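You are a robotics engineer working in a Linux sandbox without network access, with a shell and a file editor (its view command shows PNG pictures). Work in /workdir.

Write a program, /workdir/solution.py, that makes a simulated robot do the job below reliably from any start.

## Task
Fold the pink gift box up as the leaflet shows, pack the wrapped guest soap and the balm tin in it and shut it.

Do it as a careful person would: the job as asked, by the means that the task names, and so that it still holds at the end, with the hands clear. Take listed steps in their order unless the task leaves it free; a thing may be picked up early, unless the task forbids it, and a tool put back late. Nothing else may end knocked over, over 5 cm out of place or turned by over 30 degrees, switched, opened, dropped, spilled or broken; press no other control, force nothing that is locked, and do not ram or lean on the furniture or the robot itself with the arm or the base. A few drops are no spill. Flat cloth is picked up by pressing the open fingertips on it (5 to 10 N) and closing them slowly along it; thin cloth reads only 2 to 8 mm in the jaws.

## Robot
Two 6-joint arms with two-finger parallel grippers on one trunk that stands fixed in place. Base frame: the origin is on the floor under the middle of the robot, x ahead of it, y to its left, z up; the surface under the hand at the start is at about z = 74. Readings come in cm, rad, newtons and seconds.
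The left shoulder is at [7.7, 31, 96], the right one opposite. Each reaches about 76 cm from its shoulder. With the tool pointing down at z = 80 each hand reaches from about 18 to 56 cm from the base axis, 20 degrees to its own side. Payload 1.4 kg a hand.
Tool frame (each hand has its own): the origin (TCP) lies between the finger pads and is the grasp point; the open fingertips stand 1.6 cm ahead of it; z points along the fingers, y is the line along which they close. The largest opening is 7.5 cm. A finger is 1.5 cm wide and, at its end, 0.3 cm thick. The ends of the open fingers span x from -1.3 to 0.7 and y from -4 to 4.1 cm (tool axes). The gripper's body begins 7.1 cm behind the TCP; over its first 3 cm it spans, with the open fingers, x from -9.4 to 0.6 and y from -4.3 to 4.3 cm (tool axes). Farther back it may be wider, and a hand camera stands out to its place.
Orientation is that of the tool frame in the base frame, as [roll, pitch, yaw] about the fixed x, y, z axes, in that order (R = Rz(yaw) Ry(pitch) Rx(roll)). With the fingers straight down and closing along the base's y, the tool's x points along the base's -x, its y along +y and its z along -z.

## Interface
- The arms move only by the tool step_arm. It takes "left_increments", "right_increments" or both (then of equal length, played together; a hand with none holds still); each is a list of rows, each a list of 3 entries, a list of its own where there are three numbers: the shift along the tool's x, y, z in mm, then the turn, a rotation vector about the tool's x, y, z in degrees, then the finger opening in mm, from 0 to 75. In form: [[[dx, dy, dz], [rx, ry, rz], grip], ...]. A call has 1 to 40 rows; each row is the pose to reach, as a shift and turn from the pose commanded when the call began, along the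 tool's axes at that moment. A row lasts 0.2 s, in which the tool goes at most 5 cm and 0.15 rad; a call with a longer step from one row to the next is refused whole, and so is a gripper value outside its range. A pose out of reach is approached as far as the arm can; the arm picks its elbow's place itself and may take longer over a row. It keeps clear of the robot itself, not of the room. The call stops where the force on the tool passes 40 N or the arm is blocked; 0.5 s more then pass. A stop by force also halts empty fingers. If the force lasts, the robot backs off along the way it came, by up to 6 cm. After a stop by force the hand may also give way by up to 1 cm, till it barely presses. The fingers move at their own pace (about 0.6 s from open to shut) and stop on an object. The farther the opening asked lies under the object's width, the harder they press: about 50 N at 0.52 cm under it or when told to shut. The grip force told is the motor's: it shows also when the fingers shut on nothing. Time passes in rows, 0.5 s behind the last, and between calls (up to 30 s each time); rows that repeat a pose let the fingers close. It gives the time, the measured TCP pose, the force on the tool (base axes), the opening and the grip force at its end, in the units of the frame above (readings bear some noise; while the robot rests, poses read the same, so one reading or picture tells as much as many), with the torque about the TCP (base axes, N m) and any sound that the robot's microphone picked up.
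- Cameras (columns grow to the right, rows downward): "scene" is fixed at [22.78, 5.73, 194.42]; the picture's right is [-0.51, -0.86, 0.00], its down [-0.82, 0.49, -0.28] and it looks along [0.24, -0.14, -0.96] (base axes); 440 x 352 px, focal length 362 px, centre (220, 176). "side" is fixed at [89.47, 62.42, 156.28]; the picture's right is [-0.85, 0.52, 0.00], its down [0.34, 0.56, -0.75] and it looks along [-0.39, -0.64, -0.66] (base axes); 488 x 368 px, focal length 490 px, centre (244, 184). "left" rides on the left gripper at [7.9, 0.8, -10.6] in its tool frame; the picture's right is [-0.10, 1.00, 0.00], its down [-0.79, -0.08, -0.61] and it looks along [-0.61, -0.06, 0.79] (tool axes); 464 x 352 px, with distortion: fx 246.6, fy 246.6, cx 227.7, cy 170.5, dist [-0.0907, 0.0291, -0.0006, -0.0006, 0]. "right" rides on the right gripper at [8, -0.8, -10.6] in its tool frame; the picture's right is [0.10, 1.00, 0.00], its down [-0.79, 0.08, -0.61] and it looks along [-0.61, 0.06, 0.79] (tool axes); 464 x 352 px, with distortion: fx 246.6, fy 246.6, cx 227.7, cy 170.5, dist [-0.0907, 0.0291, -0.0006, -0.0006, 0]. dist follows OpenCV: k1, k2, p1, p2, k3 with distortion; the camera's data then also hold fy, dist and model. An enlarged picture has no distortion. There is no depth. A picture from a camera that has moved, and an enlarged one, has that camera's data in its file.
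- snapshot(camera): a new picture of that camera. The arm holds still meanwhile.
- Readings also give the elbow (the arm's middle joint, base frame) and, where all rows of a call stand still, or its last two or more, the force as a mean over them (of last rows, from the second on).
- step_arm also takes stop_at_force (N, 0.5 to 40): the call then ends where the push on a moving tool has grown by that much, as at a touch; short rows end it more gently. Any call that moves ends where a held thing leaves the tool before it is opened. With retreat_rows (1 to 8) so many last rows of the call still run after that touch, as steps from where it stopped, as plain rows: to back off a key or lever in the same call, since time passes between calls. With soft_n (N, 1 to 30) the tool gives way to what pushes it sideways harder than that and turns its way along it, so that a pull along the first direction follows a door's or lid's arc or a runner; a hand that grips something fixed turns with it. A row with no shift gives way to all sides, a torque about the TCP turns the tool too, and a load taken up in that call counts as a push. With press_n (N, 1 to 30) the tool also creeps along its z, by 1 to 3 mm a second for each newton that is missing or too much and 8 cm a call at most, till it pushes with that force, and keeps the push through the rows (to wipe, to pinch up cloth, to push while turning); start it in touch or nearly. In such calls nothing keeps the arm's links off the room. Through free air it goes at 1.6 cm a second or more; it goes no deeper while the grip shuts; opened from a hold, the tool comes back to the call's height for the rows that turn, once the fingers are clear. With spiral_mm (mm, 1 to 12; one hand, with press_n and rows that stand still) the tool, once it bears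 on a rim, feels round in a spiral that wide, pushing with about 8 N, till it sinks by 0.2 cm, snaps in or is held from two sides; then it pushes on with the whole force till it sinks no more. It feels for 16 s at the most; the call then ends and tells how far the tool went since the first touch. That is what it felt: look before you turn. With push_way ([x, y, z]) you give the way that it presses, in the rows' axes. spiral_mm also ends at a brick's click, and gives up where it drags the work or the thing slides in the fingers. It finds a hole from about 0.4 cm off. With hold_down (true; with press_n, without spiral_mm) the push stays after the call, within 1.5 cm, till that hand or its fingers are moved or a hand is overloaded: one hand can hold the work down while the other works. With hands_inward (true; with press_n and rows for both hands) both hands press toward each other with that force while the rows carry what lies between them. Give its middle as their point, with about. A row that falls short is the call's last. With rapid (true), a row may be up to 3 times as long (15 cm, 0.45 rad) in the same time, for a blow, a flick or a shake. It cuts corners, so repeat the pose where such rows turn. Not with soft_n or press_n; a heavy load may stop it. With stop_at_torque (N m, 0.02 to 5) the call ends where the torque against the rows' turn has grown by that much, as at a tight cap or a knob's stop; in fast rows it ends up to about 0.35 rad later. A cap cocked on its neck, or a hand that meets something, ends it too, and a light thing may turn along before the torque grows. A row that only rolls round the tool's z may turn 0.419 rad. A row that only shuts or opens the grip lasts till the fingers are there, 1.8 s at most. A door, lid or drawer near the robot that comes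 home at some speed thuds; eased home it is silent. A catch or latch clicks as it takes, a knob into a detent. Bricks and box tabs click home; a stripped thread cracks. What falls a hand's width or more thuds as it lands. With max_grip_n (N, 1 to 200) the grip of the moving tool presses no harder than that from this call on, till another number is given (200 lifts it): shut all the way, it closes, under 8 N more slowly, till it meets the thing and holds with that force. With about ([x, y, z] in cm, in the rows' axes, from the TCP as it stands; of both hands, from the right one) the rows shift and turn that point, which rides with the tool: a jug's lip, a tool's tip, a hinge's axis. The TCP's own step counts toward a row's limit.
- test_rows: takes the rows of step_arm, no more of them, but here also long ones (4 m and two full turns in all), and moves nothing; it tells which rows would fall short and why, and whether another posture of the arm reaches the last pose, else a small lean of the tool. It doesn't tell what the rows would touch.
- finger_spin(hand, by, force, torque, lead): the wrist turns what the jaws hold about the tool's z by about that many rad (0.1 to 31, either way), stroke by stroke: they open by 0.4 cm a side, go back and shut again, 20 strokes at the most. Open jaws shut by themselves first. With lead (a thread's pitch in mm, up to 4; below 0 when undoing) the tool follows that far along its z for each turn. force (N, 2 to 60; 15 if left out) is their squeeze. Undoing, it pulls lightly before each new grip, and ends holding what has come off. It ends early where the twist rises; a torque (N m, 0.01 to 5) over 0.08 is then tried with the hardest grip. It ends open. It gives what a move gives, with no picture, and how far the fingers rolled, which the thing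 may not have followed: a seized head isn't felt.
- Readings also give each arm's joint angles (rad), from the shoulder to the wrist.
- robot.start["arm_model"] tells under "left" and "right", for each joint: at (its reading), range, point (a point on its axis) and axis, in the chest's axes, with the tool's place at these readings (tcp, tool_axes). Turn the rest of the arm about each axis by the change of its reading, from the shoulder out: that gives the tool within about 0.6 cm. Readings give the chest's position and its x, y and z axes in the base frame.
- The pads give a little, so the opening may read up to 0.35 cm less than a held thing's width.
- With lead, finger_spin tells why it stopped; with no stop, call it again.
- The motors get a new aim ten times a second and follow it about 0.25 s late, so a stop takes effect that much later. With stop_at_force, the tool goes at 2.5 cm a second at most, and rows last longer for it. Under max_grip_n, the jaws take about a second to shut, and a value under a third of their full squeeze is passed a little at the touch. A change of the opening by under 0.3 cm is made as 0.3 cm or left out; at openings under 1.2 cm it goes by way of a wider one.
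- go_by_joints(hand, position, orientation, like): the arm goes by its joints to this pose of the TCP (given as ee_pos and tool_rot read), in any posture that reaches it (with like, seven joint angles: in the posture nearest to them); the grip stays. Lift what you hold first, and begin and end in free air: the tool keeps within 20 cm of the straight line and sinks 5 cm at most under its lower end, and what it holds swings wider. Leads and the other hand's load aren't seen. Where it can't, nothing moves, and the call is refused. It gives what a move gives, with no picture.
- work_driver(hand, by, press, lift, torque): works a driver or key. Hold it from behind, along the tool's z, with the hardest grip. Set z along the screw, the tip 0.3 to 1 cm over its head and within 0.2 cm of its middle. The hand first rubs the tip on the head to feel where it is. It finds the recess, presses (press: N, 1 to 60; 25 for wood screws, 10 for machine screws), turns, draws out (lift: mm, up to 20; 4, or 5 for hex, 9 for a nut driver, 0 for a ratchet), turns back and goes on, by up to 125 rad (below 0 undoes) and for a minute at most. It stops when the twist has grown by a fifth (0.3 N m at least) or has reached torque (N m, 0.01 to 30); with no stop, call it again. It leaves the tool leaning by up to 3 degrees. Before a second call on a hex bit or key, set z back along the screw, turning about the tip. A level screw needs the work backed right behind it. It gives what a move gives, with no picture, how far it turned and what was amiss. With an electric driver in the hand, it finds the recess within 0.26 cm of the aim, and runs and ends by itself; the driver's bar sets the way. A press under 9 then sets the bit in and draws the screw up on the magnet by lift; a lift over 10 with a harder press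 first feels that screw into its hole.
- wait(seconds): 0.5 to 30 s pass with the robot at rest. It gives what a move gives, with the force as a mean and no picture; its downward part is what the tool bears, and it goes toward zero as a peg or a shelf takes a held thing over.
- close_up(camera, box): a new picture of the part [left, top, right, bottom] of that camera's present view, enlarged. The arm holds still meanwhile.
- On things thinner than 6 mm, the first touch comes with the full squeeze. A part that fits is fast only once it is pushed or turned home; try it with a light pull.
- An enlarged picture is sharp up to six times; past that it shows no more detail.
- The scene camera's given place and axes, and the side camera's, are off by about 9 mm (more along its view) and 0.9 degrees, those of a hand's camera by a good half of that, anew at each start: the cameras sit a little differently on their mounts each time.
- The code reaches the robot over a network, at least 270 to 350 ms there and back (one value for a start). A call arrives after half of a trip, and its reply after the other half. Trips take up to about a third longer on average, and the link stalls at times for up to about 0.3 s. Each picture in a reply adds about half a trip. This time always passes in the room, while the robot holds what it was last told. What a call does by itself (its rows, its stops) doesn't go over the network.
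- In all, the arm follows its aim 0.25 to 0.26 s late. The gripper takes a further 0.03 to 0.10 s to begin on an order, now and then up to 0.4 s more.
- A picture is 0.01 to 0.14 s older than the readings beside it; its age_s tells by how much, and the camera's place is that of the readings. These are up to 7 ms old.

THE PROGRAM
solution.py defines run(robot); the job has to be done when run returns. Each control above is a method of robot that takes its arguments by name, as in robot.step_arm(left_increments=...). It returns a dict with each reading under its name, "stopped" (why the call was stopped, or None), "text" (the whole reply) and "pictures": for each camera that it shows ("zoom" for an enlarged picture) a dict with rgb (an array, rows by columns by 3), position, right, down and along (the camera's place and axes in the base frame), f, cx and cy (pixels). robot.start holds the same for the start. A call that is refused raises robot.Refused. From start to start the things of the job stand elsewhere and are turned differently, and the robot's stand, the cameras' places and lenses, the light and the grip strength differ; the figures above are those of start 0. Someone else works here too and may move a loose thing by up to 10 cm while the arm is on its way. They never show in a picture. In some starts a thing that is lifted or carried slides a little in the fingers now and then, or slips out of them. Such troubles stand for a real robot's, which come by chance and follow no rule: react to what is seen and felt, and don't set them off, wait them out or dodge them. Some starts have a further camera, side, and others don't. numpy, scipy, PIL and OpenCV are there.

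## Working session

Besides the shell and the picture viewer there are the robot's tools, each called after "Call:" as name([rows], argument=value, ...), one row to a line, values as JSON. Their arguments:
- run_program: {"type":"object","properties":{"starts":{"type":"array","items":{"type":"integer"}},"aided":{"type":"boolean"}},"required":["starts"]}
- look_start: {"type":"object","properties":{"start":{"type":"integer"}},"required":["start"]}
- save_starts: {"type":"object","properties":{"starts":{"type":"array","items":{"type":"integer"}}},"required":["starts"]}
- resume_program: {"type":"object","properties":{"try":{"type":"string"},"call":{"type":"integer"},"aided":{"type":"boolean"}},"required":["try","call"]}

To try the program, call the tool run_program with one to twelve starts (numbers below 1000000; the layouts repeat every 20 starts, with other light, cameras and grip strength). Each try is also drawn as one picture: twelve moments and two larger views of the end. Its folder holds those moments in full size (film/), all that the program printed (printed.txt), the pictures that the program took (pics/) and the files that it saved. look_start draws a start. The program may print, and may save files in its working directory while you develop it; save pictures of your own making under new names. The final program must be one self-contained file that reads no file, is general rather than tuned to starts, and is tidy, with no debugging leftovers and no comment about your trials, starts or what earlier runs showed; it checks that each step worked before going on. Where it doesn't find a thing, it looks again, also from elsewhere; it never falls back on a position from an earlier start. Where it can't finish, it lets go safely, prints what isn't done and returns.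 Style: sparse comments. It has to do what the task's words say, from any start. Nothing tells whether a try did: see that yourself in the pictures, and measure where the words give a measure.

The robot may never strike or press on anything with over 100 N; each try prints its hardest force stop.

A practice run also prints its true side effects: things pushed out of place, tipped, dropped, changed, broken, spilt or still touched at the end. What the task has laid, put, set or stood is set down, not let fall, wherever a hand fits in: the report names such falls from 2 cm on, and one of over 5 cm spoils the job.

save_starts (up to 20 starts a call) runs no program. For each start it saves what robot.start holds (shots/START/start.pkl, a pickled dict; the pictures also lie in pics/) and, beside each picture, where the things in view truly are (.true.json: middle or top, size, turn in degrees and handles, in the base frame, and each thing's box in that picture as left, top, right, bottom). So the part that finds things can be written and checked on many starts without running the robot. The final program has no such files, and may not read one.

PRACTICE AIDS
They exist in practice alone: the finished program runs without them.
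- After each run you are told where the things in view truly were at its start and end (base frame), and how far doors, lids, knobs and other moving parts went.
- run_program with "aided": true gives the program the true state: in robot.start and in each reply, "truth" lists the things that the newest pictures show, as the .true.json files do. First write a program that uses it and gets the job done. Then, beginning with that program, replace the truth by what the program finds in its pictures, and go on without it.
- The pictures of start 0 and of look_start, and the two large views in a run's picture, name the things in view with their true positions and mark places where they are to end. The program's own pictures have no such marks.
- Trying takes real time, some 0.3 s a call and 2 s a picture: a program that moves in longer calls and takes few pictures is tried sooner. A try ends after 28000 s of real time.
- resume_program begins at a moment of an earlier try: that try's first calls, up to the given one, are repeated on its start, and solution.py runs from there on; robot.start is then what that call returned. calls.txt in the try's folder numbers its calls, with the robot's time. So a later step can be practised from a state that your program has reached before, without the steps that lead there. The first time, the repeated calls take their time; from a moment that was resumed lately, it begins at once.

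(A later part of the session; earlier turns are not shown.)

```bash
cd /workdir && cat src/40_arm.py src/50_rig.py
```

```text
# ---------------------------------------------------------------- the arms
# A hand's pose is that of the tool's axes at the middle of the fingertips.

TIP = shift(z=1.6)
BEAM = cuboid((-6, 16), (-43, 43), (82, 89.3))
SHOULDER = cuboid((0, 12), (25, 35), (89, 103))
BALL = cuboid((-1, 0, 1), (-1, 0, 1), (-1, 0, 1))
BALL = BALL[BALL.any(1)] / norm(BALL[BALL.any(1)], axis=1)[:, None]

# Errors of an arm: joint zeros, sag under weight, base shift and tilt, camera shift and turn.
USUAL_ERROR = np.r_[np.zeros(6), 0.001, 0.001, 0.005, 0.011, np.zeros(11)]
ERROR_SPREAD = np.r_[[0.02] * 6, 0.003, 0.003, 0.01, 0.01, [0.4] * 3, [0.005] * 2, [0.8] * 3, [0.012] * 3]
JOINT_STIFFNESS = np.array([80, 80, 80, 10, 10, 10.0])
MOST_GIVE = 0.29


class Step:
    """A hand's pose, its opening in cm (None: as before), and the force and torque (N cm) that it should exert."""

    def __init__(self, pose, grip=None, force=(0, 0, 0), torque=(0, 0, 0)):
        self.pose, self.grip, self.force, self.torque = pose, grip, np.array(force, float), np.array(torque, float)

    def toward(self, other, t):
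        return Step(blend(self.pose, other.pose, t), self.grip + t * (other.grip - self.grip),
                    self.force + t * (other.force - self.force), self.torque + t * (other.torque - self.torque))

    def push(self, force, point):
        """The same step with a further force, exerted at that point."""
        return Step(self.pose, self.grip, self.force + force, self.torque + np.cross(point - self.pose[:3, 3], force))

    def placed(self, T):
        return Step(T @ self.pose, self.grip, T[:3, :3] @ self.force, T[:3, :3] @ self.torque)


def hand_hulls(width):
    """Convex parts of a hand in its own axes: fingers, body, motor, stalk and camera."""
    parts = []
    for k in (-1, 1):
        rings = [cuboid((x, 0.6), (k * width / 2, k * (width / 2 + thick)), (z,))
                 for z, x, thick in ((0, -0.6, 0.3), (-5, -3.8, 1.6), (-8.7, -8.5, 2.2))]
        parts += [np.r_[rings[0], rings[1]], np.r_[rings[1], rings[2]]]
    return parts + [cuboid((-9.4, 0.6), (-4.3, 4.3), (-8.7, -12)), cuboid((-8, -0.8), (-3.6, 3.6), (-12, -19)),
                    cuboid((0, 8), (-1.3, 1.3), (-11.5, -14)), cuboid((6.5, 11), (-2.6, 2.6), (-11, -15.5))]


def hand_balls(width):
    """Balls that fill a hand, as rows of x, y, z and radius in its own axes."""
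    balls = []
    for z in (-0.15, -0.9, -1.7, -2.7, -3.8, -5, -6.3, -7.6):
        r, x = (np.interp(-z, (0, 5, 8.7), values) for values in ((0.15, 0.8, 1.1), (-0.6, -3.8, -8.5)))
        balls += [(x, k * (width / 2 + r), z, r) for x in np.linspace(x + r, 0.6 - r, 2 + int(-z / 2.6)) for k in (-1, 1)]
    balls += [(*p, 1.8) for p in cuboid((-7.8, -4.4, -1), (-2.7, 0, 2.7), (-10.4,))]
    balls += [(x, 0, -12.6, 1.3) for x in (1.5, 3.5, 5.5)]
    return np.array(balls + [(8.7, 0, -13, 2.3), (-4.4, 0, -14, 3.8), (-4.4, 0, -18.2, 4)])


class Arm:
    """An arm's kinematics, its errors, its readings and the pose it was last told."""

    def __init__(self, start, name):
        self.name, self.side = name, 1 if name == 'left' else -1
        model = start['arm_model'][name]
        chest = pose(np.array(start['chest axes']).T, start['chest position'])
        self.live = [i for i, axis in enumerate(model['axis']) if any(axis)]
        self.zero, self.range = np.array(model['at'])[self.live], np.array(model['range'])[self.live]
        self.points = apply(chest, np.array(model['point'])[self.live])
        axes = np.array(model['axis'])[self.live] @ chest[:3, :3].T
        self.axes = axes / norm(axes, axis=1)[:, None]
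        self.skews = np.cross(np.eye(3), self.axes[:, None])
        self.home = chest @ pose(Rotation.from_matrix(np.array(model['tool_axes']).T).as_matrix(), model['tcp'])
        T, p, _ = self.chain(np.radians([0, 0, 90, 0, 90, 0]))
        self.shoulder, self.offset = np.r_[p[0, :2], p[1, 2]], p[1, 0] - p[0, 0]
        self.upper, self.fore, self.neck = norm(p[2] - p[1]), norm(p[3] - p[2]), p[4, 0] - p[3, 0]
        self.crook = np.arctan2(p[3, 2] - p[2, 2], p[3, 0] - p[2, 0])
        self.wrist = apply(inv(T @ TIP), p[3] + (self.neck, 0, 0))
        self.error = USUAL_ERROR.copy()
        self.note(start)
        self.mount = inv(self.read) @ camera_pose(start['pictures'][name])
        self.aim, self.step = self.read, Step(self.now(), self.width)

    def note(self, reply):
        self.q = np.array(reply[self.name + '_joint angles'])[self.live]
        self.read = pose(Rotation.from_euler('xyz', reply[self.name + '_tool_rot']).as_matrix(),
                         reply[self.name + '_ee_pos'])
        self.width, self.force = reply[self.name + '_width'], np.array(reply[self.name + '_wrist_force'])

    def chain(self, q):
        """The tool's pose and each joint's point and axis, for one set of joint angles or many."""
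        angles = (q - self.zero)[..., None, None]
        R = np.eye(3) + np.sin(angles) * self.skews + (1 - np.cos(angles)) * (self.skews @ self.skews)
        links = np.zeros(q.shape + (4, 4))
        links[..., :3, :3], links[..., 3, 3] = R, 1
        links[..., :3, 3] = self.points - (R @ self.points[..., None])[..., 0]
        for j in range(1, 6):
            links[..., j, :, :] = links[..., j - 1, :, :] @ links[..., j, :, :]
        points = (links[..., :3, :3] @ self.points[..., None])[..., 0] + links[..., :3, 3]
        return links[..., 5, :, :] @ self.home, points, (links[..., :3, :3] @ self.axes[..., None])[..., 0]

    def balls(self, poses, width):
        """Centres and radii of balls that fill the hand and the forearm at these poses."""
        hand, q = hand_balls(width), self.joints(poses)[0]
        centres = spread(poses, hand[:, :3])
        swing, slope = -self.side * q[:, 0], np.cumsum(q[:, 1:4], 1)

        def toward(angle):
            return np.c_[np.sin(angle) * np.cos(swing), np.sin(angle) * np.sin(swing), np.cos(angle)]

        elbow = self.shoulder + self.offset * toward(0 * swing + np.pi / 2) + self.upper * toward(slope[:, 0])
        elbow += 4 * toward(slope[:, 1] - np.pi / 2)
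        wrist, motor = centres[:, -1] - self.neck * toward(slope[:, 2]), centres[:, -1] + 6.3 * toward(slope[:, 2] - np.pi / 2)
        links = [motor, (motor + wrist) / 2] + [wrist + t * (elbow - wrist) for t in np.linspace(0, 1, 7)]
        return np.concatenate([centres, np.stack(links, 1)], 1), np.r_[hand[:, 3], 4.2, 3.5, [4.5] * 7]

    def joints(self, poses):
        """Joint angles for hand poses, and the room left to the limits in rad (below 0: out of reach)."""
        R = poses[..., :3, :3]
        w = poses[..., :3, 3] + R @ self.wrist - self.shoulder
        swing = np.arctan2(w[..., 1], w[..., 0])
        c, s = np.cos(swing)[..., None], np.sin(swing)[..., None]
        ahead, aside = c * R[..., 0, :] + s * R[..., 1, :], c * R[..., 1, :] - s * R[..., 0, :]
        pitch = np.arctan2(-R[..., 2, 2], ahead[..., 2])
        pitch = np.where(pitch < -np.pi / 2, pitch + 2 * np.pi, pitch)
        r = np.hypot(w[..., 0], w[..., 1]) - self.offset - self.neck * np.cos(pitch)
        z = w[..., 2] + self.neck * np.sin(pitch)
        span = np.hypot(r, z)
        bend = np.arccos(np.clip((span ** 2 - self.upper ** 2 - self.fore ** 2) / (2 * self.upper * self.fore), -1, 1))
        lean = np.arctan2(r, z) - np.arctan2(self.fore * np.sin(bend), self.upper + self.fore * np.cos(bend))
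        q = np.stack([-self.side * swing, lean, bend + self.crook, pitch - lean - bend - self.crook + np.pi / 2,
                      np.pi / 2 + self.side * np.arcsin(np.clip(aside[..., 2], -1, 1)),
                      self.side * np.arctan2(-aside[..., 0], aside[..., 1])], -1)
        room = np.minimum(q - self.range[:, 0], self.range[:, 1] - q).min(-1)
        return q, np.minimum(room, (self.upper + self.fore - 0.5 - span) / 10)

    def loads(self, q):
        """Rough torques of the arm's own weight on its joints, but for the first and the last."""
        T, p, axes = self.chain(q)
        hand = spread(T, np.array([[-4.35, 0, -9]]))
        centres = np.concatenate([(p[..., 1:3, :] + p[..., 2:4, :]) / 2, p[..., 4:, :], hand], -2)
        borne = np.triu(np.ones((4, 5))) * (1.3, 1.0, 0.45, 0.4, 0.7)
        levers = borne @ centres - borne.sum(1)[:, None] * p[..., 1:5, :]
        return np.sum(np.cross(levers, (0, 0, -0.0981)) * axes[..., 1:5, :], -1)

    def sag(self, q, error, loads=None):
        """How far the joints truly are from their readings."""
        loads = self.loads(q) if loads is None else loads
        return error[:6] + (error[6:10] * loads) @ np.eye(6)[1:5]

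    def base(self, error):
        return shift(*error[10:13]) @ about(self.shoulder, rmat([*error[13:15], 0]))

    def true_tool(self, q, error, loads=None):
        return self.base(error) @ self.chain(q + self.sag(q, error, loads))[0]

    def now(self):
        """Where the hand truly is."""
        return self.true_tool(self.q, self.error) @ inv(self.chain(self.q)[0]) @ self.read @ TIP

    def camera(self):
        return self.now() @ inv(TIP) @ self.mount @ nudge(self.error[15:])

    def give(self, q, force, torque):
        """How far the joints yield under a load at the fingertips, and how far that turns the hand."""
        T, points, axes = self.chain(q)
        give = (np.cross(axes, (T @ TIP)[..., None, :3, 3] - points) @ force + axes @ torque) / 100 / JOINT_STIFFNESS
        return give, norm((give[..., None] * axes).sum(-2), axis=-1)

    def told(self, poses, force, torque):
        """The hand poses to command so that the hand truly comes to these, exerting that force and torque."""
        q = self.joints(inv(self.base(self.error)) @ poses)[0]
        q = q - self.sag(q, self.error)
        give, turn = self.give(q, force, torque)
        give /= np.maximum(1, turn / MOST_GIVE)[..., None]
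        return self.chain(q + give)[0] @ inv(self.true_tool(q, self.error)) @ poses

    def order(self, step):
        return self.told(step.pose, step.force, step.torque) @ inv(TIP)

    def forget_aim(self):
        self.aim, self.step = self.read, Step(self.now(), self.step.grip)

    def hulls(self, own_view=False):
        T = self.now()
        parts = [apply(T, part) for part in hand_hulls(self.width)]
        if own_view:
            return parts[:5]
        _, p, axes = self.chain(self.q)
        crook = p[2] - 4 * np.cross(axes[2], p[3] - p[2]) / self.fore
        p = [p[1], p[2], crook, p[3], apply(T, self.wrist), p[4] + (p[4] - apply(T, self.wrist)) / 4]
        return parts + [np.r_[a + 5.5 * BALL, b + 5.5 * BALL] for a, b in zip(p, p[1:])]


def hand_points(width):
    parts = hand_hulls(width)
    return np.concatenate([np.unique((p[:, None] + p[None]).reshape(-1, 3) / 2, axis=0) for p in parts])


HAND = hand_points(7.5)


def beam_gap(poses):
    """The room between hands at these poses and the beam or the shoulders on it."""
    points = np.einsum('...ij,nj->...ni', poses[..., :3, :3], HAND) + poses[..., None, :3, 3]
    points[..., 1] = abs(points[..., 1])
    return np.min([norm(np.maximum(0, np.maximum(block.min(0) - points, points - block.max(0))), axis=-1).min(-1)
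                   for block in (BEAM, SHOULDER)], 0)


def row_count(A, B, pace, turn):
    way = twist(inv(A) @ B)
    return max(norm(way[:3]) / pace, np.degrees(norm(way[3:])) / turn)


def lowest(T):
    return apply(T, HAND)[:, 2].min() - TABLE


class Rig:
    """Moves the arms and takes pictures, allowing for the errors of arms and cameras."""

    def __init__(self, robot):
        self.robot = robot
        self.left, self.right = self.arms = Arm(robot.start, 'left'), Arm(robot.start, 'right')
        scene = robot.start['pictures']['scene']
        self.scene_picture, self.scene_pose = scene, camera_pose(scene)
        self.heard = ''

    def other(self, arm):
        return self.right if arm is self.left else self.left

    def play(self, rows, free=False, **options):
        """Runs a row of steps with each arm; False if the motion was cut short."""
        orders = {arm: [(arm.aim, arm.step.grip)] for arm in rows}
        for i in range(max(len(steps) for steps in rows.values())):
            steps = {arm: r[min(i, len(r) - 1)] for arm, r in rows.items()}
            ends = {arm: (orders[arm][-1][0], arm.order(step)) for arm, step in steps.items()}
            count = int(max(row_count(*e, 4.7, 8.2) for e in ends.values())) + 1
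            for arm, step in steps.items():
                orders[arm] += [(blend(*ends[arm], (n + 1) / count), step.grip) for n in range(count)]
                arm.step = step
        for first in range(1, len(orders[arm]), 40):
            arguments = dict(options)
            for arm, all_rows in orders.items():
                part = all_rows[first:first + 40]
                ways = [(twist(inv(arm.aim) @ T), grip) for T, grip in part]
                arguments[arm.name + '_increments'] = [
                    [(10 * w[:3]).tolist(), np.degrees(w[3:]).tolist(), float(np.clip(10 * grip, 0, 75))]
                    for w, grip in ways]
                arm.aim = part[-1][0]
            reply = self.robot.step_arm(**arguments)
            self.heard += reply['text']
            for arm in self.arms:
                arm.note(reply)
            if reply['stopped'] or 'out of reach' in reply['text']:
                for arm in orders:
                    arm.forget_aim()
                return False
        for arm in orders if free else ():
            arm.aim = blend(arm.aim, arm.read, 0.6)
        return True

    def move(self, paths, pace=2.0, turn=6.0, hold=1, **options):
        """Takes each hand through its steps on straight lines, in time with the other hand."""
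        rows = {arm: [arm.step] for arm in paths}
        for i in range(max(len(path) for path in paths.values())):
            legs = {}
            for arm, path in paths.items():
                a, b = rows[arm][-1], path[min(i, len(path) - 1)]
                legs[arm] = a, Step(b.pose, a.grip if b.grip is None else b.grip, b.force, b.torque)
            count = int(max(max(row_count(a.pose, b.pose, pace, turn), norm(a.force - b.force) / 2.5)
                            for a, b in legs.values())) + 1
            for arm, (a, b) in legs.items():
                rows[arm] += [a.toward(b, (n + 1) / count) for n in range(count)]
        return self.play({arm: r[1:] + r[-1:] * hold for arm, r in rows.items()}, **options)

    def route(self, arm, goal, clear):
        """Poses that lead through the air to the goal, with the hand that high over the table on the way."""
        def raised(T, height):
            best = T
            for rise in np.arange(1, height - lowest(T) + 1):
                for back in range(12):
                    inward = (arm.shoulder - T[:3, 3]) * (1, 1, 0)
                    higher = shift(*(inward / norm(inward) * back + (0, 0, rise))) @ T
                    if arm.joints(higher)[1] > 0.02:
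                        best = higher
                        break
            return best

        start = arm.step.pose
        for height in np.arange(clear, 36, 3):
            a, b = raised(start, height), raised(goal, height)
            qa, qb = arm.joints(a)[0], arm.joints(b)[0]
            across = [arm.chain(qa + t * (qb - qa))[0] @ TIP for t in np.linspace(0, 1, 9)[1:-1]]
            ends = min(beam_gap(start), beam_gap(goal), 2.5)
            if beam_gap(np.array(across)).min() >= ends and min(map(lowest, across)) > clear - 2:
                break
        return [a, *across, b, goal]

    def travel(self, goals, clear=10.0):
        """Brings each hand to its step by way of the given height."""
        for _ in range(2):
            rows = {}
            for arm, goal in goals.items():
                poses = [arm.step.pose, *self.route(arm, goal.pose, clear)]
                time = np.cumsum([0] + [row_count(A, B, 3.8, 7) + 1e-6 for A, B in zip(poses, poses[1:])])
                marks = np.interp(np.linspace(0, time[-1], int(time[-1]) + 2)[1:-1], time, np.arange(len(time)))
                rows[arm] = [Step(blend(poses[int(m)], poses[int(m) + 1], m % 1), goal.grip if m > 1 else arm.step.grip)
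                             for m in marks] + [goal] * 3
            if self.play(rows, free=True):
                return
        raise Trouble('an arm could not get where it was sent')

    def look(self, arm):
        view = View(self.robot.snapshot(camera=arm.name)['pictures'][arm.name], arm.camera())
        view.hide(arm.hulls(own_view=True) + self.other(arm).hulls() + [BEAM])
        return view

    def look_down(self, centre=None, size=50.0):
        """A view from the scene camera, enlarged to that size around a point."""
        if centre is None:
            picture = self.robot.snapshot(camera='scene')['pictures']['scene']
        else:
            whole = View(self.scene_picture, self.scene_pose)
            frame = np.array([whole.w, whole.h])
            half = frame / 2 * min(1, whole.f * size / whole.depth(centre) / whole.h)
            middle = np.clip(whole.project(np.asarray(centre)), half, frame - half)
            picture = self.robot.close_up(camera='scene', box=[*map(float, middle - half), *map(float, middle + half)])
            picture = picture['pictures']['zoom']
        view = View(picture, self.scene_pose)
        view.hide(self.left.hulls() + self.right.hulls() + [BEAM], 2)
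        return view

    def rest_pose(self, arm):
        return Step(pose(rz(20 * arm.side) @ ry(-20) @ DOWN, (33, 48 * arm.side, TABLE + 20)), 7.5)

    def rest(self, *arms, clear=10.0):
        self.travel({arm: self.rest_pose(arm) for arm in arms or self.arms}, clear)


class Calibration:
    """Learns the errors of both arms and all cameras from pictures of the flat blank and of the fingertips."""

    def __init__(self, rig):
        self.rig, self.sights, self.tips = rig, [], []
        self.scene_start = camera_pose(rig.scene_picture)

    def run(self):
        rig = self.rig
        self.blank, score = find_blank(rig.look_down())
        if score < 0.4:
            raise Trouble('the flat box was not found')
        centre = apply(box_axes(self.blank), (4, 0, 0))
        if not self.sight(None, rig.look_down(centre, 56)):
            raise Trouble('the flat box was not seen clearly')
        for arm in rig.right, rig.left:
            good = 0
            for goal in self.viewpoints(arm, centre):
                rig.travel({arm: Step(goal, 7.5)}, 7)
                if self.sight(arm, rig.look(arm)):
                    good += 1
                    if good == 1:
                        self.see_fingers(arm, goal)
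                    if good < 3:
                        self.solve()
            rig.rest(arm)
            if good < 4:
                raise Trouble('the %s camera did not see the flat box' % arm.name)
        return self.solve()

    def viewpoints(self, arm, centre):
        goals, k = [], -arm.side
        for yaw, tilt, lean, distance in ((10, 10, 0, 32), (0, 0, 20, 27), (0, 40, 10, 25), (45, 15, -10, 25),
                                          (90, 5, 10, 27), (90, 30, 15, 28), (60, 35, 20, 27)):
            R = rx(k * tilt) @ ry(-lean) @ rz(k * yaw) @ DOWN
            eye = pose(R) @ inv(TIP) @ arm.mount
            T = pose(R, centre - eye[:3, 3] - distance * eye[:3, 2])
            T = shift(z=max(0, 6 - lowest(T))) @ T
            moves = cuboid(range(-16, 17, 2), range(-24, 25, 2), range(0, 13, 3))
            poses = np.array([shift(*m) @ T for m in moves[np.argsort(norm(moves, axis=1))]])
            poses = poses[arm.joints(poses)[1] > 0.12]
            goals += [P for P in poses[:200] if beam_gap(P) > 3.5][:1]
        return goals

    def sight(self, arm, view):
        seen, _ = find_blank(view, self.blank)
        if sum(a is arm for a, *_ in self.sights) >= 2:
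            seen = self.blank
        H = locate_camera(view, seen)
        if H is not None:
            scatter = inv(H) / 4 + np.diag([0.03] * 3 + [0.001] * 3) ** 2
            posture = (arm.q, arm.loads(arm.q)) if arm else None
            self.sights.append((arm, posture, inv(view.T) @ box_axes(seen), np.linalg.cholesky(inv(scatter)).T))
        return H is not None

    def see_fingers(self, arm, goal):
        for grip, box, k in (7.5, [110, 110, 200, 190], -1), (7.5, [255, 110, 345, 190], 1), (0, [185, 110, 275, 190], 0):
            if grip != arm.step.grip:
                self.rig.move({arm: [Step(goal, grip)]}, hold=4)
            ray = fingertip_ray(self.rig.robot.close_up(camera=arm.name, box=box)['pictures']['zoom'])
            if ray is not None:
                self.tips.append((arm, (0.6, k * (arm.width / 2 + 0.13), 1.4), ray))

    def solve(self):
        """Fits all errors at once; returns the blank's place."""
        arms, blank = self.rig.arms, self.blank
        scatter = np.r_[ERROR_SPREAD, ERROR_SPREAD, [1.0] * 3, [0.016] * 3, 10, 10, 10]

        def unpack(x):
            x = x * scatter
            return (dict(zip(arms, x[:42].reshape(2, 21) + USUAL_ERROR)), self.scene_start @ nudge(x[42:48]),
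                    {key: blank[key] + d for key, d in zip(('x', 'y', 'yaw'), x[48:])})

        def misfit(x):
            errors, scene, state = unpack(x)
            to_box, parts = inv(box_axes(state)), [x]
            for arm, posture, box_seen, weight in self.sights:
                eye = scene
                if arm:
                    eye = arm.true_tool(posture[0], errors[arm], posture[1]) @ arm.mount @ nudge(errors[arm][15:])
                parts.append(weight @ twist(box_seen @ to_box @ eye))
            for arm, tip, ray in self.tips:
                p = apply(inv(arm.mount @ nudge(errors[arm][15:])), tip)
                parts.append((p[:2] / p[2] - ray) / 0.002)
            return np.concatenate(parts)

        fit = least_squares(misfit, np.zeros(len(scatter)), method='lm', max_nfev=4 * len(scatter), diff_step=None)
        errors, self.rig.scene_pose, self.blank = unpack(fit.x)
        for arm in arms:
            arm.error = errors[arm]
        self.misfit = np.sqrt(np.mean(fit.fun ** 2))
        return self.blank
```

```bash
cd /workdir && cat src/55_plan.py src/60_moves.py
```

```text
# ---------------------------------------------------------------- choosing hand poses
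# Each kind of room is scored so that 1 is ample and 0 is none.

UP = np.array([0, 0, 1.0])
TURNS = np.array([rz(azimuth) @ ry(-tilt) @ rz(spin - azimuth) @ DOWN
                  for tilt, n in ((0, 1), (12, 6), (24, 12), (36, 16), (48, 20), (60, 24), (72, 24))
                  for azimuth in np.arange(n) * 360 / n for spin in range(0, 360, 18)])


def any_turn(point):
    poses = np.tile(shift(*point), (len(TURNS), 1, 1))
    poses[:, :3, :3] = TURNS
    return poses


def card_gap(points, state):
    gap = np.full(points.shape[:-1], np.inf)
    for T, (normals, limits) in zip(panel_frames(state), BOUNDS):
        local = (points - T[:3, 3]) @ T[:3, :3]
        beside = np.maximum((local[..., :2] @ normals.T - limits).max(-1), 0)
        gap = np.minimum(gap, np.hypot(beside, local[..., 2]))
    return gap - CARD / 2


def block_gap(points, block):
    return norm(np.maximum(0, np.maximum(block.min(0) - points, points - block.max(0))), axis=-1)


def robot_room(arm, poses, grip, others):
    """The room that each pose leaves to the joints' limits, to the robot's trunk and to other things."""
    centres, radii = arm.balls(poses, grip)
    mirrored = np.concatenate([centres[..., :1], abs(centres[..., 1:2]), centres[..., 2:]], -1)
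    trunk = np.minimum(block_gap(mirrored, BEAM), block_gap(mirrored, SHOULDER)) - radii
    things = np.full(len(poses), 2.0)
    if others is not None:
        sizes = np.ceil(others[:, 3] / 0.5) * 0.5
        distance = np.min([cKDTree(others[sizes == size, :3]).query(centres, distance_upper_bound=size + 10)[0] - size
                           for size in np.unique(sizes)], 0)
        things = np.minimum(((distance - radii).min(1) - 0.5) / 2.5, 2)
    return np.array([arm.joints(poses)[1] / 0.25, (trunk.min(1) - 0.5) / 3, things])


def rooms(arm, poses, grip, states, others=None, spare=0.0, force=0 * UP):
    """As robot_room, and also the room to the card and the table."""
    room = robot_room(arm, arm.told(poses, force, 0 * UP), grip, others)
    if norm(force) > 1:
        room = np.minimum(room, robot_room(arm, poses, grip, others))
        room[0] = np.minimum(room[0], (0.36 - arm.give(arm.joints(poses)[0], force, 0 * UP)[1]) / 0.1)
    centres, radii = arm.balls(poses, grip)
    hand = hand_balls(grip)
    behind = np.r_[-hand[:, 2], [20] * (len(radii) - len(hand))]
    gap = np.min([centres[..., 2] - TABLE] + [card_gap(centres, state) for state in states], 0) - radii
    card = (gap + 0.3) / (np.clip(0.15 * behind, 0.2, 1.5) + spare)
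    return np.r_[room, [card[:, (behind > 1.2) | (spare > 0)].min(1)]]


def strain(room):
    return np.exp(-3 * np.clip(room, -3, 1.3)).sum(0)


class Way:
    """A stage of a motion: the poses that would do, the box's states meanwhile, the opening and the pushes."""

    def __init__(self, poses, states, grip=0.0, pushes=(), turn=28.0, extra=0.0):
        self.poses, self.states, self.grip, self.pushes, self.turn = np.array(poses), states, grip, pushes, turn
        self.force = sum((force for force, _ in pushes), 0 * UP)
        self.extra = extra + 0.01 * norm(np.cross(self.poses[:, :3, 2], self.force), axis=1)

    def step(self, T):
        step = Step(T, self.grip)
        for force, point in self.pushes:
            step = step.push(force, T[:3, 3] if point is None else point)
        return step


def choose(arm, ways, others=None):
    """The steps through the ways that leave the most room, and the least room of each kind at each of them."""
    stages = []
    for way in ways:
        room = arm.joints(way.poses)[1]
        keep = (room > 0.03) | (len(room) < 100) | (room == room.max())
        poses, room = way.poses[keep], rooms(arm, way.poses[keep], way.grip, way.states, others, force=way.force)
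        total, link = strain(room) + way.extra[keep], None
        if stages:
            before, _, so_far, _ = stages[-1]
            trace = before[:, :3, :3].reshape(-1, 9) @ poses[:, :3, :3].reshape(-1, 9).T
            angle = np.degrees(np.arccos(np.clip((trace - 1) / 2, -1, 1)))
            sums = so_far[:, None] + 0.003 * angle + 0.1 * np.maximum(angle - way.turn, 0) ** 2
            total, link = total + sums.min(0), sums.argmin(0)
        stages.append((poses, room, total, link))
    i, steps, report = np.argmin(total), [], []
    for way, (poses, room, _, link) in zip(ways[::-1], stages[::-1]):
        steps.insert(0, way.step(poses[i]))
        report.insert(0, room[:, i])
        i = None if link is None else link[i]
    return steps, np.array(report)


def swept(arm, steps):
    """The balls of an arm at all these steps, thinned out."""
    balls = []
    for step in steps:
        centres, radii = arm.balls(np.array([step.pose, arm.told(step.pose, step.force, step.torque)]), step.grip)
        balls += [np.c_[c, radii] for c in centres]
    balls = np.concatenate(balls)
    return balls[np.unique(np.round(balls / (1.5, 1.5, 1.5, 0.7)), axis=0, return_index=True)[1]]


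def crossings(paths, grip, state):
    """Whether the fingers pass through the card anywhere along each of these rows of poses."""
    balls = hand_balls(grip)
    points, crossed = spread(paths, balls[balls[:, 2] > -6, :3]), np.zeros(len(paths), bool)
    for T, (normals, limits) in zip(panel_frames(state), BOUNDS):
        local = (points - T[:3, 3]) @ T[:3, :3]
        a, b = local[:, :-1], local[:, 1:]
        at = np.nonzero(a[..., 2] * b[..., 2] < 0)
        met = a[at] + (b[at] - a[at]) * (a[at][:, 2] / (a[at][:, 2] - b[at][:, 2]))[:, None]
        crossed[at[0][(met[:, :2] @ normals.T - limits).max(1) < 0.4]] = True
    return crossed


def way_out(arm, T, grip, state, others):
    """Poses that lead from T into open air on two straight lines, with the most room."""
    if rooms(arm, T[None], grip, [state], others, 4.0)[2:].min() > 1:
        return [T]
    moves = np.r_[BALL[BALL[:, 2] >= 0], [-T[:3, 2]], 0.6 * BALL[BALL[:, 2] >= 0] - T[:3, 2]]
    moves /= norm(moves, axis=1)[:, None]
    best = [(0.0, [T])]
    for length in 3, 6.5:
        paths = np.array([[shift(*t * length * move) @ way[-1] for t in (0, 0.3, 0.6, 1)] for _, way in best for move in moves])
        room = rooms(arm, paths[:, 1:].reshape(-1, 4, 4), grip, [state], others, length / 4)
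        cost = (strain(room) + 5 * (room[0] < 0.2)).reshape(-1, 3) @ (1, 1, 2) + 20 * crossings(paths, grip, state)
        cost += np.repeat([cost for cost, _ in best], len(moves)) - 0.03 * np.tile(moves @ (UP - T[:3, 2]), len(best))
        best = [(cost[i], best[i // len(moves)][1] + [paths[i, -1]]) for i in np.argsort(cost)[:3]]
    return best[0][1]


def route(arm, start, goal, grip, state, others):
    """Poses that lead through the air from one step to another."""
    leave, arrive = (way_out(arm, step.pose, step.grip, state, others) for step in (start, goal))
    qa, qb = arm.joints(leave[-1])[0], arm.joints(arrive[-1])[0]
    t = np.linspace(0, 1, 17)[1:-1, None]
    random, bends, best = np.random.default_rng(0), np.zeros((1, 2, 6)), None
    for scatter in (0.5, 0.4, 0.25, 0.15, 0.1):
        qs = qa + t * (qb - qa) + bends[:, :1] * np.sin(np.pi * t) + bends[:, 1:] * np.sin(2 * np.pi * t)
        poses = arm.chain(np.clip(qs, arm.range[:, 0] + 0.15, arm.range[:, 1] - 0.15).reshape(-1, 6))[0] @ TIP
        room = rooms(arm, poses, grip, [state], others, 1.5)
        room, poses = room.reshape(4, len(bends), -1), poses.reshape(len(bends), -1, 4, 4)
        room[0] *= 3
        room[3, crossings(poses, grip, state), 0] = -0.5
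        i = np.argmin(strain(room).sum(1) + 0.2 * (bends ** 2).sum((1, 2)))
        best, least = poses[i], room[1:, i].min()
        if least > 0.75:
            break
        bends = bends[i] + scatter * random.normal(size=(40, 2, 6)) * (np.arange(40) > 0)[:, None, None] * [[1], [0.4]]
    if least < 0.2:
        raise Trouble('no free way was found for the %s arm' % arm.name)
    return leave, list(best), arrive[::-1]


# ---------------------------------------------------------------- the moves that fold a crease

MOMENT = {'front': 29, 'back': 29, 'lid': 26, 'tuck': 25, 'ear': 11, 'wing': 17, 'outer': 20, 'top': 18, 'inner': 18}


def moment(name):
    """The moment in N cm that keeps a crease folding."""
    return MOMENT[name.split()[-1].rstrip('LR')]


def rest_after(angle):
    """Where a crease comes to rest that has been folded this far."""
    return np.interp(angle, (15, 26, 45, 110, 126, 142, 153, 180), (0, 6, 18, 53, 63, 79, 92, 120))


def on_panel(state, name, u, v):
    """Axes on a panel's outer face, with z pointing through the card."""
    return panel_frames(state)[NAMES.index(name)] @ shift(u, v, -CARD / 2)


def poke(state, name, uv, force=0.0, off=0.0, down=0.0):
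    """A way that puts the shut fingertips on a panel's outer face, or so far off it; down bends the push downward."""
    T = on_panel(state, name, *uv)
    point, push = apply(T, (0, 0, -0.3 - off)), T[:3, 2] - down * UP
    return Way(any_turn(point), [state], 0, [(force * push / (push @ T[:3, 2]), point)])


def reloading(now, angle):
    """The share of the full moment that it takes to bring a crease from its rest to this angle."""
    return min(1, 0.1 + (angle - now) / (15 + 0.75 * abs(now)))


def push_ways(state, name, spots, angles, sway=0.0):
    """Pushes a standing flap through the given angles and lets it come back; the finger slides between two spots."""
    _, pivot, axis, _ = PANELS[name]
    now, top = state.get(name, 0), angles[-1]
    rest = rest_after(top)

    def way(angle, load=0.0, off=0.0):
        u, v = (np.interp(angle, (0, 75), values) for values in zip(*spots))
        lever = abs(axis[0] * (v - pivot[1]) - axis[1] * (u - pivot[0]))
        folds = {**state, name: angle, 'lid': state.get('lid', 0) + sway * load * cos(angle)}
        return poke(folds, name, (u, v), load * moment(name) / lever, off)

    ways = [way(now, off=1.2), way(now)] + [way(a, reloading(now, a)) for a in angles if a > now + 5]
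    return ways + [way(rest + t * (top - rest), t) for t in (0.6, 0.25, 0)] + [way(rest, off=1.5)]


def ear_ways(state, name):
    j, k = -1 if 'front' in name else 1, 1 if name[-1] == 'L' else -1
    return push_ways(state, name, [(8.4 * j, 12.3 * k), (7.5 * j, 12.3 * k)], (0, 25, 50, 75, 100, 120, 140, 160))


def wing_ways(state, k):
    return push_ways(state, 'wing' + SIDES[k], [(17.8, 12.1 * k)] * 2, (25, 50, 75, 100, 120, 140, 158, 174), 5)


def wall_ways(state, name):
    """Pushes a raised wall over, presses it nearly flat on the floor and lets it come back."""
    now, back = state[name], name == 'back'

    def way(angle, torque=0.0, off=0.0):
        lever = np.interp(angle, (100, 130), (6.3, 7.2) if back else (4.8, 5.9))
        return poke({**state, name: angle}, name, (5.65 + lever, 0) if back else (-5.65 - lever, 3), torque / lever, off,
                    np.interp(angle, (125, 141), (0, 0.8)))

    over = [way(now, off=1.2), way(now)]
    over += [way(a, 0.9 * reloading(now, a) * moment(name)) for a in (60, 75, 90, 105, 118, 130) if a > now + 5]
    flat = [way(150, 100), way(156, 140), way(158, 165), way(150, 70)] if back else [way(148, 80), way(150, 100), way(146, 55)]
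    return over + [way(141, 55)], flat + [way(138, 20), way(120, 9), way(100, 2), way(88), way(88, off=1.5)]


EDGES = {'front': ('front', (-12.45, 3.0), 180, 6.8, {}),
         'back': ('tuck', (29.4, 0), 0, 23.75, {'lid': 11, 'tuck': 4}),
         'outerL': ('innerL', (0, 23), 90, 14.2, {'topL': 7, 'innerL': 6}),
         'outerR': ('innerR', (0, -23), -90, 14.2, {'topR': 7, 'innerR': 6})}


def raise_ways(state, name, top=100.0):
    """Gets a finger under the edge of a flap that lies on the table, lifts the flap and lets it come back."""
    panel, uv, outward, lever, give = EDGES[name]
    weight = moment(name) / lever
    level = (on_panel({**state, name: 0}, panel, *uv) @ pose(rz(outward)))[:3, :3]

    def way(angle, out, tilts, inward=0.0, up=0.0, leans=(0,), rise=0.0):
        load, grip = max(0, up / weight), np.interp(angle, (20, 45), (7.2, 3.2))
        folds = {**state, name: angle, **{key: state.get(key, 0) + load * a for key, a in give.items()}}
        E = on_panel(folds, panel, *uv) @ pose(rz(outward))
        point = apply(E, (out, 0, 0.05)) + rise * UP
        turns = [(flip, lean, tilt) for flip in (-1, 1) for lean in leans for tilt in np.atleast_1d(tilts)]
        poses = [pose(level @ rx(lean) @ ry(tilt) @ rz(90 * flip) @ DOWN, point) @ shift(y=flip * grip / 2)
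                 for flip, lean, tilt in turns]
        return Way(poses, [folds if angle > 10 else {**folds, name: -5}], grip,
                   [(E[:3, :3] @ (-inward, 0, up), point)], 20, [0.001 * (abs(lean) - tilt) for _, lean, tilt in turns])

    free, some, steep = range(-40, 41, 10), (-10, 0, 10), (55,) if name == 'front' else (46, 54)
    grab, slant = 3.0 + 0.85 * weight, 4.0
    seat = [way(0, 1.5, slant), way(0, 1.5, slant, 0, -2.5), way(0, 1, slant, 2, -2.5), way(0, -0.3, slant, grab, -2.5)]
    ways = [way(0, 1.5, slant, rise=2)]
    if state.get(name, 0) < 4:
        ways += seat + [way(0, -0.4, 22, grab, -2), way(0, -0.4, 40, grab, -2), way(0, -0.2, 40, 0, -1),
                        way(0, 1.5, 36, rise=0.4), way(0, 1.5, 20, rise=0.4)]
    ways += seat + [way(0, -0.4, tilts, grab, -2, some) for tilts in (22, 38, steep)]
    ways += [way(4, -1.2, steep, grab + 0.4 * weight, weight / 2, some)]
    rest = rest_after(top)
    for a in np.arange(20, top + 1, 20):
        ways.append(way(a, -1.8, (38, 46, 54), 0.7 * weight * max(0, 1.3 - a / 60), weight, free))
    ways += [way((top + rest) / 2, -1.8, (38, 46, 54), 0, weight / 2, free),
             way(rest - 3, -1.8, (30, 38, 46, 54), leans=free), way(rest - 3, 1.5, (30, 38, 46, 54), leans=free)]
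    ways[-1].states = ways[-2].states = [{**state, name: rest}]
    return ways


def hold_way(states, spots, force):
    """Presses the box down at one of the spots."""
    poses = np.concatenate([any_turn(apply(box_axes(states[0]), spot)) for spot in spots])
    return Way(poses, states, 0, [(-force * UP, None)])


def floor_spots(us, vs):
    return cuboid(us, vs, (CARD,))


def drag_ways(states, uv):
    """Slides the flat blank through these places with a fingertip pressed on it."""
    points = [apply(box_axes(state), (*uv, CARD)) for state in states]
    upright = TURNS[:, 2, 2] < -cos(40)

    def way(i, rise=0.0, force=0 * UP):
        poses = any_turn(points[i] + rise * UP)[upright]
        digging = np.maximum(0, poses[:, :2, 2] @ force[:2])
        return Way(poses, [states[i]], 0, [(force, None)], 12, digging + 0.2 * poses[:, 2, 2])

    ways = [way(0, 2), way(0), way(0, 0, -4 * UP)]
    ways += [way(i, 0, 2.2 * d / (norm(d) + 0.1) - 4 * UP) for i, d in enumerate(np.diff(points, axis=0), 1)]
    return ways + [way(-1), way(-1, 3)]


def wall_grips(state, v, depth=2.0):
    """Hand poses that pinch the front wall from above."""
    T = on_panel(state, 'front', -12.45 + depth, v) @ shift(z=CARD / 2)
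    return np.array([T @ pose(ry(90) @ rz(90) @ ry(lean) @ rz(spin)) for lean in range(-45, 46, 15) for spin in (0, 180)])


def pinch_way(states, vs, force):
    """Holds the box down by its front wall and keeps that upright."""
    poses = np.concatenate([wall_grips({**states[0], 'front': 92}, v, 2.5) for v in vs])
    return Way(poses, [{**state, 'front': 0, 'front earL': 0, 'front earR': 0} for state in states], 0, [(-force * UP, None)])


def upright_ways(state, k):
    """Stands the back wall up by a push on the wing."""
    now = state['back']
    angles = [(now, 1.5), *((a, 0) for a in np.linspace(now, 99, 4)), (93, 0), (87, 0), (87, 1.5)]
    return [poke({**state, 'back': a}, 'wing' + SIDES[k], (18.0, 10.0 * k), 0, off) for a, off in angles]


def roll_ways(state, k):
    """Rolls a raised side over its ears: one finger turns the inner wall down, the other backs the outer wall."""
    outer, top, inner = (name + SIDES[k] for name in ('outer', 'top', 'inner'))
    B = box_axes(state) @ pose(rz(90 * k))
    level, crease = B[:3, :3], apply(B, (8.82, 0, 0))

    def way(wall, fold, tilt, load=0.0, off=0.0):
        folds = {**state, outer: wall, top: min(90, 0.8 * fold), inner: fold - min(90, 0.8 * fold)}
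        T = on_panel(folds, inner, -0.8, k * np.interp(fold, (0, 90), (19.6, 20.6)))
        point, force = apply(T, (0, 0, -off)), load * T[:3, 2]
        grip = min(7.0, (9.0 - apply(inv(B), point)[0]) / cos(tilt)) if fold > 30 else np.interp(wall, (45, 90), (1, 6.5))
        backing = max(0, 26 + np.cross(point - crease, force) @ level[:, 1]) / 6.5 * (fold > 60 and load > 0)
        poses = [pose(level @ ry(tilt) @ rx(lean) @ rz(90 * flip) @ DOWN, point) @ shift(y=-flip * grip / 2)
                 for flip in (-1, 1) for lean in k * np.arange(-40, 1, 8)]
        return Way(poses, [folds if fold < 30 else {**state, outer: 0}], grip,
                   [(force, point), (-backing * level[:, 0], crease + 6.5 * UP)], 25 if fold > 0 or off == 0 else 180)

    now = state[outer]
    ways = [way(now, 0, 62, 0, 1.8), way(now, 0, 62), way((now + 90) / 2, 3, 62, 1), way(90, 10, 62, 2.5)]
    ways += [way(90, fold, tilt, 4.2) for fold, tilt in ((45, 55), (70, 40), (95, 25), (115, 12), (135, 4), (150, 0), (162, 0))]
    return ways + [astride(state, k, 2.7, 8)]


def astride(state, k, height, turn=28):
    """Puts the fingers to either side of a rolled wall."""
    B = box_axes(state) @ pose(rz(90 * k), (-0.8, 8.5 * k, height))
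    poses = [B @ pose(rx(lean) @ rz(90 * flip) @ DOWN) for flip in (-1, 1) for lean in k * np.arange(-40, 1, 8)]
    return Way(poses, [{**state, **{name + SIDES[k]: 90 for name in ('outer', 'top', 'inner')}}], 1.6, turn=turn)


def strip_way(state, k):
    """Presses on the top of a rolled wall."""
    B = box_axes(state)
    poses = any_turn(apply(B, (-0.5, 8.3 * k, 7.25)))
    return Way(poses, [state], 0, [(-30 * UP, None)], extra=0.3 * (1 - abs(poses[:, :3, 0] @ B[:3, 1])))



def rim_spots(k):
    return cuboid((-2, 0, 2), (8.45 * k,), (7.1,))


def brush(state, v, facing, force=0.0, slope=0.0, off=0.0):
    """Sets the side of the shut fingers against the tuck's edge; it faces, and pushes, so many degrees downward."""
    B = box_axes(state)[:3, :3]
    ends, roots = cuboid((0.6, -0.6), (-0.3, 0.3), (0,)), cuboid((0.6, -3.8), (-1.6, 1.6), (-5,))
    normal, push = (B @ ry(a)[:, 0] for a in (facing, slope))
    point = on_panel(state, 'tuck', 29.4, v)[:3, 3] - off * normal
    marks, ridges = ((TURNS @ rows.T).transpose(0, 2, 1) for rows in (0.6 * ends + 0.4 * roots, roots - ends))
    first = np.arange(len(TURNS)), np.argmax(marks @ normal, 1)
    ridge = ridges[first] @ B
    miss = abs(np.degrees(np.arctan2(ridge[:, 0], ridge[:, 2])) - facing)
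    good = (miss < 8) & (abs(ridge[:, 1]) < 0.7 * ridge[:, 2])
    poses = [pose(R, point - mark) for R, mark in zip(TURNS[good], marks[first][good])]
    return Way(poses, [{**state, 'tuck': state['tuck'] + 20}], 0, [(force * push, point)], 15, 0.01 * miss[good])


def tuck_ways(state, v):
    """Brings the tuck down on the front wall, bends it over that wall and folds it on while the lid comes back up."""
    def way(lid, tuck, *push, **off):
        return brush({**state, 'lid': lid, 'tuck': tuck, 'wingL': 90, 'wingR': 90}, v, *push, **off)

    lid, tuck = state['lid'], state.get('tuck', 0)
    ways = [way(lid, tuck, 35, off=1.5), way(lid, tuck, 35)]
    ways += [way(a, tuck + 3, 35, 2.5, 125 - a) for a in (60, 75, 86) if a > lid + 5]
    ways += [way(88, 18, 35, 6.2, 48), way(87, 36, 30, 6, 25), way(84, 56, 20, 5.3, 5), way(78, 76, 12, 4.6, 2),
             way(66, 89, 10, 4.4, 6), way(54, 94, 10, 4.4, 10), way(45, 102, 12, 4.4, 14)]
    return ways + [way(45, 85, 15, 2.2, 15), way(47, 60, 20), way(47, 50, 20, off=1.5)]


def tuck_in_ways(state, v, tilt=28):
    """One finger folds the creased tuck under the lid; the other presses the lid down till the box is shut."""
    level = box_axes(state)[:3, :3] @ rz(180)
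    across = level @ ry(tilt) @ (-1, 0, 0)

    def way(lid, tuck, push=0.0, press=0.0, grip=None, off=0.0, holding=True):
        folds = {**state, 'lid': lid, 'tuck': tuck, 'wingL': 90, 'wingR': 90}
        T, top = on_panel(folds, 'tuck', 27.3, v), on_panel(folds, 'lid', 20.3, v)
        low = apply(T, (0, 0, -0.15 - off)) if holding else apply(top, (0, 0, -0.1 - off)) - grip * across
        grip = grip or (top[:3, 3] - low) @ top[:3, 2] / (across @ top[:3, 2])
        poses = [pose(level @ ry(tilt) @ rx(lean) @ rz(90 * flip) @ DOWN, low + grip / 2 * across)
                 for flip in (-1, 1) for lean in range(-40, 41, 8)]
        return Way(poses, [folds], grip, [(push * T[:3, 2], low), (press * top[:3, 2], low + grip * across)], 12)

    lid, tuck = state['lid'], state['tuck']
    ways = [way(lid, tuck, grip=6, off=1.5), way(lid, tuck, grip=6), way(52, 72, 2.4, 0, 6), way(52, 88, 4.2, 0, 6),
            way(52, 102, 5.8, 0, 6), way(52, 114, 6.2, 0, 5.5), way(54, 115, 6.2, 1.5), way(60, 114, 6, 3), way(66, 111, 5, 4)]
    return ways + [way(lid, 95, 0, press, 7, off, False)
                   for lid, press, off in ((68, 4, 0), (80, 7, 0), (91, 10, 0), (93, 13, 0), (89, 1, 0), (88, 0, 2))]


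def lid_ways(state):
    """Presses the lid home."""
    angles = [(state['lid'], 0, 1.5), (state['lid'], 0, 0), (76, 4, 0), (84, 6, 0), (92, 9, 0), (93, 12, 0), (90, 2, 0), (88, 0, 0), (88, 0, 2)]
    return [poke({**state, 'lid': a, 'tuck': 95}, 'lid', (21.8, 0), force, off, 0.5) for a, force, off in angles]


def lower_ways(state, v):
    """Brings the lid down by its tuck, wings inside, so that it stays half shut."""
    def way(lid, force=0.0, off=0.0):
        return poke({**state, 'lid': lid, 'tuck': state.get('tuck', 0) + 2 * force, 'wingL': 90, 'wingR': 90},
                    'tuck', (28.1, v), force, off)

    now = state.get('lid', 0)
    ways = [way(now, off=1.5), way(now)] + [way(a, 1.8) for a in (15, 30, 45, 60, 75, 87) if a > now + 7]
    return ways + [way(70, 0.6), way(52), way(50, off=1.5)]
```

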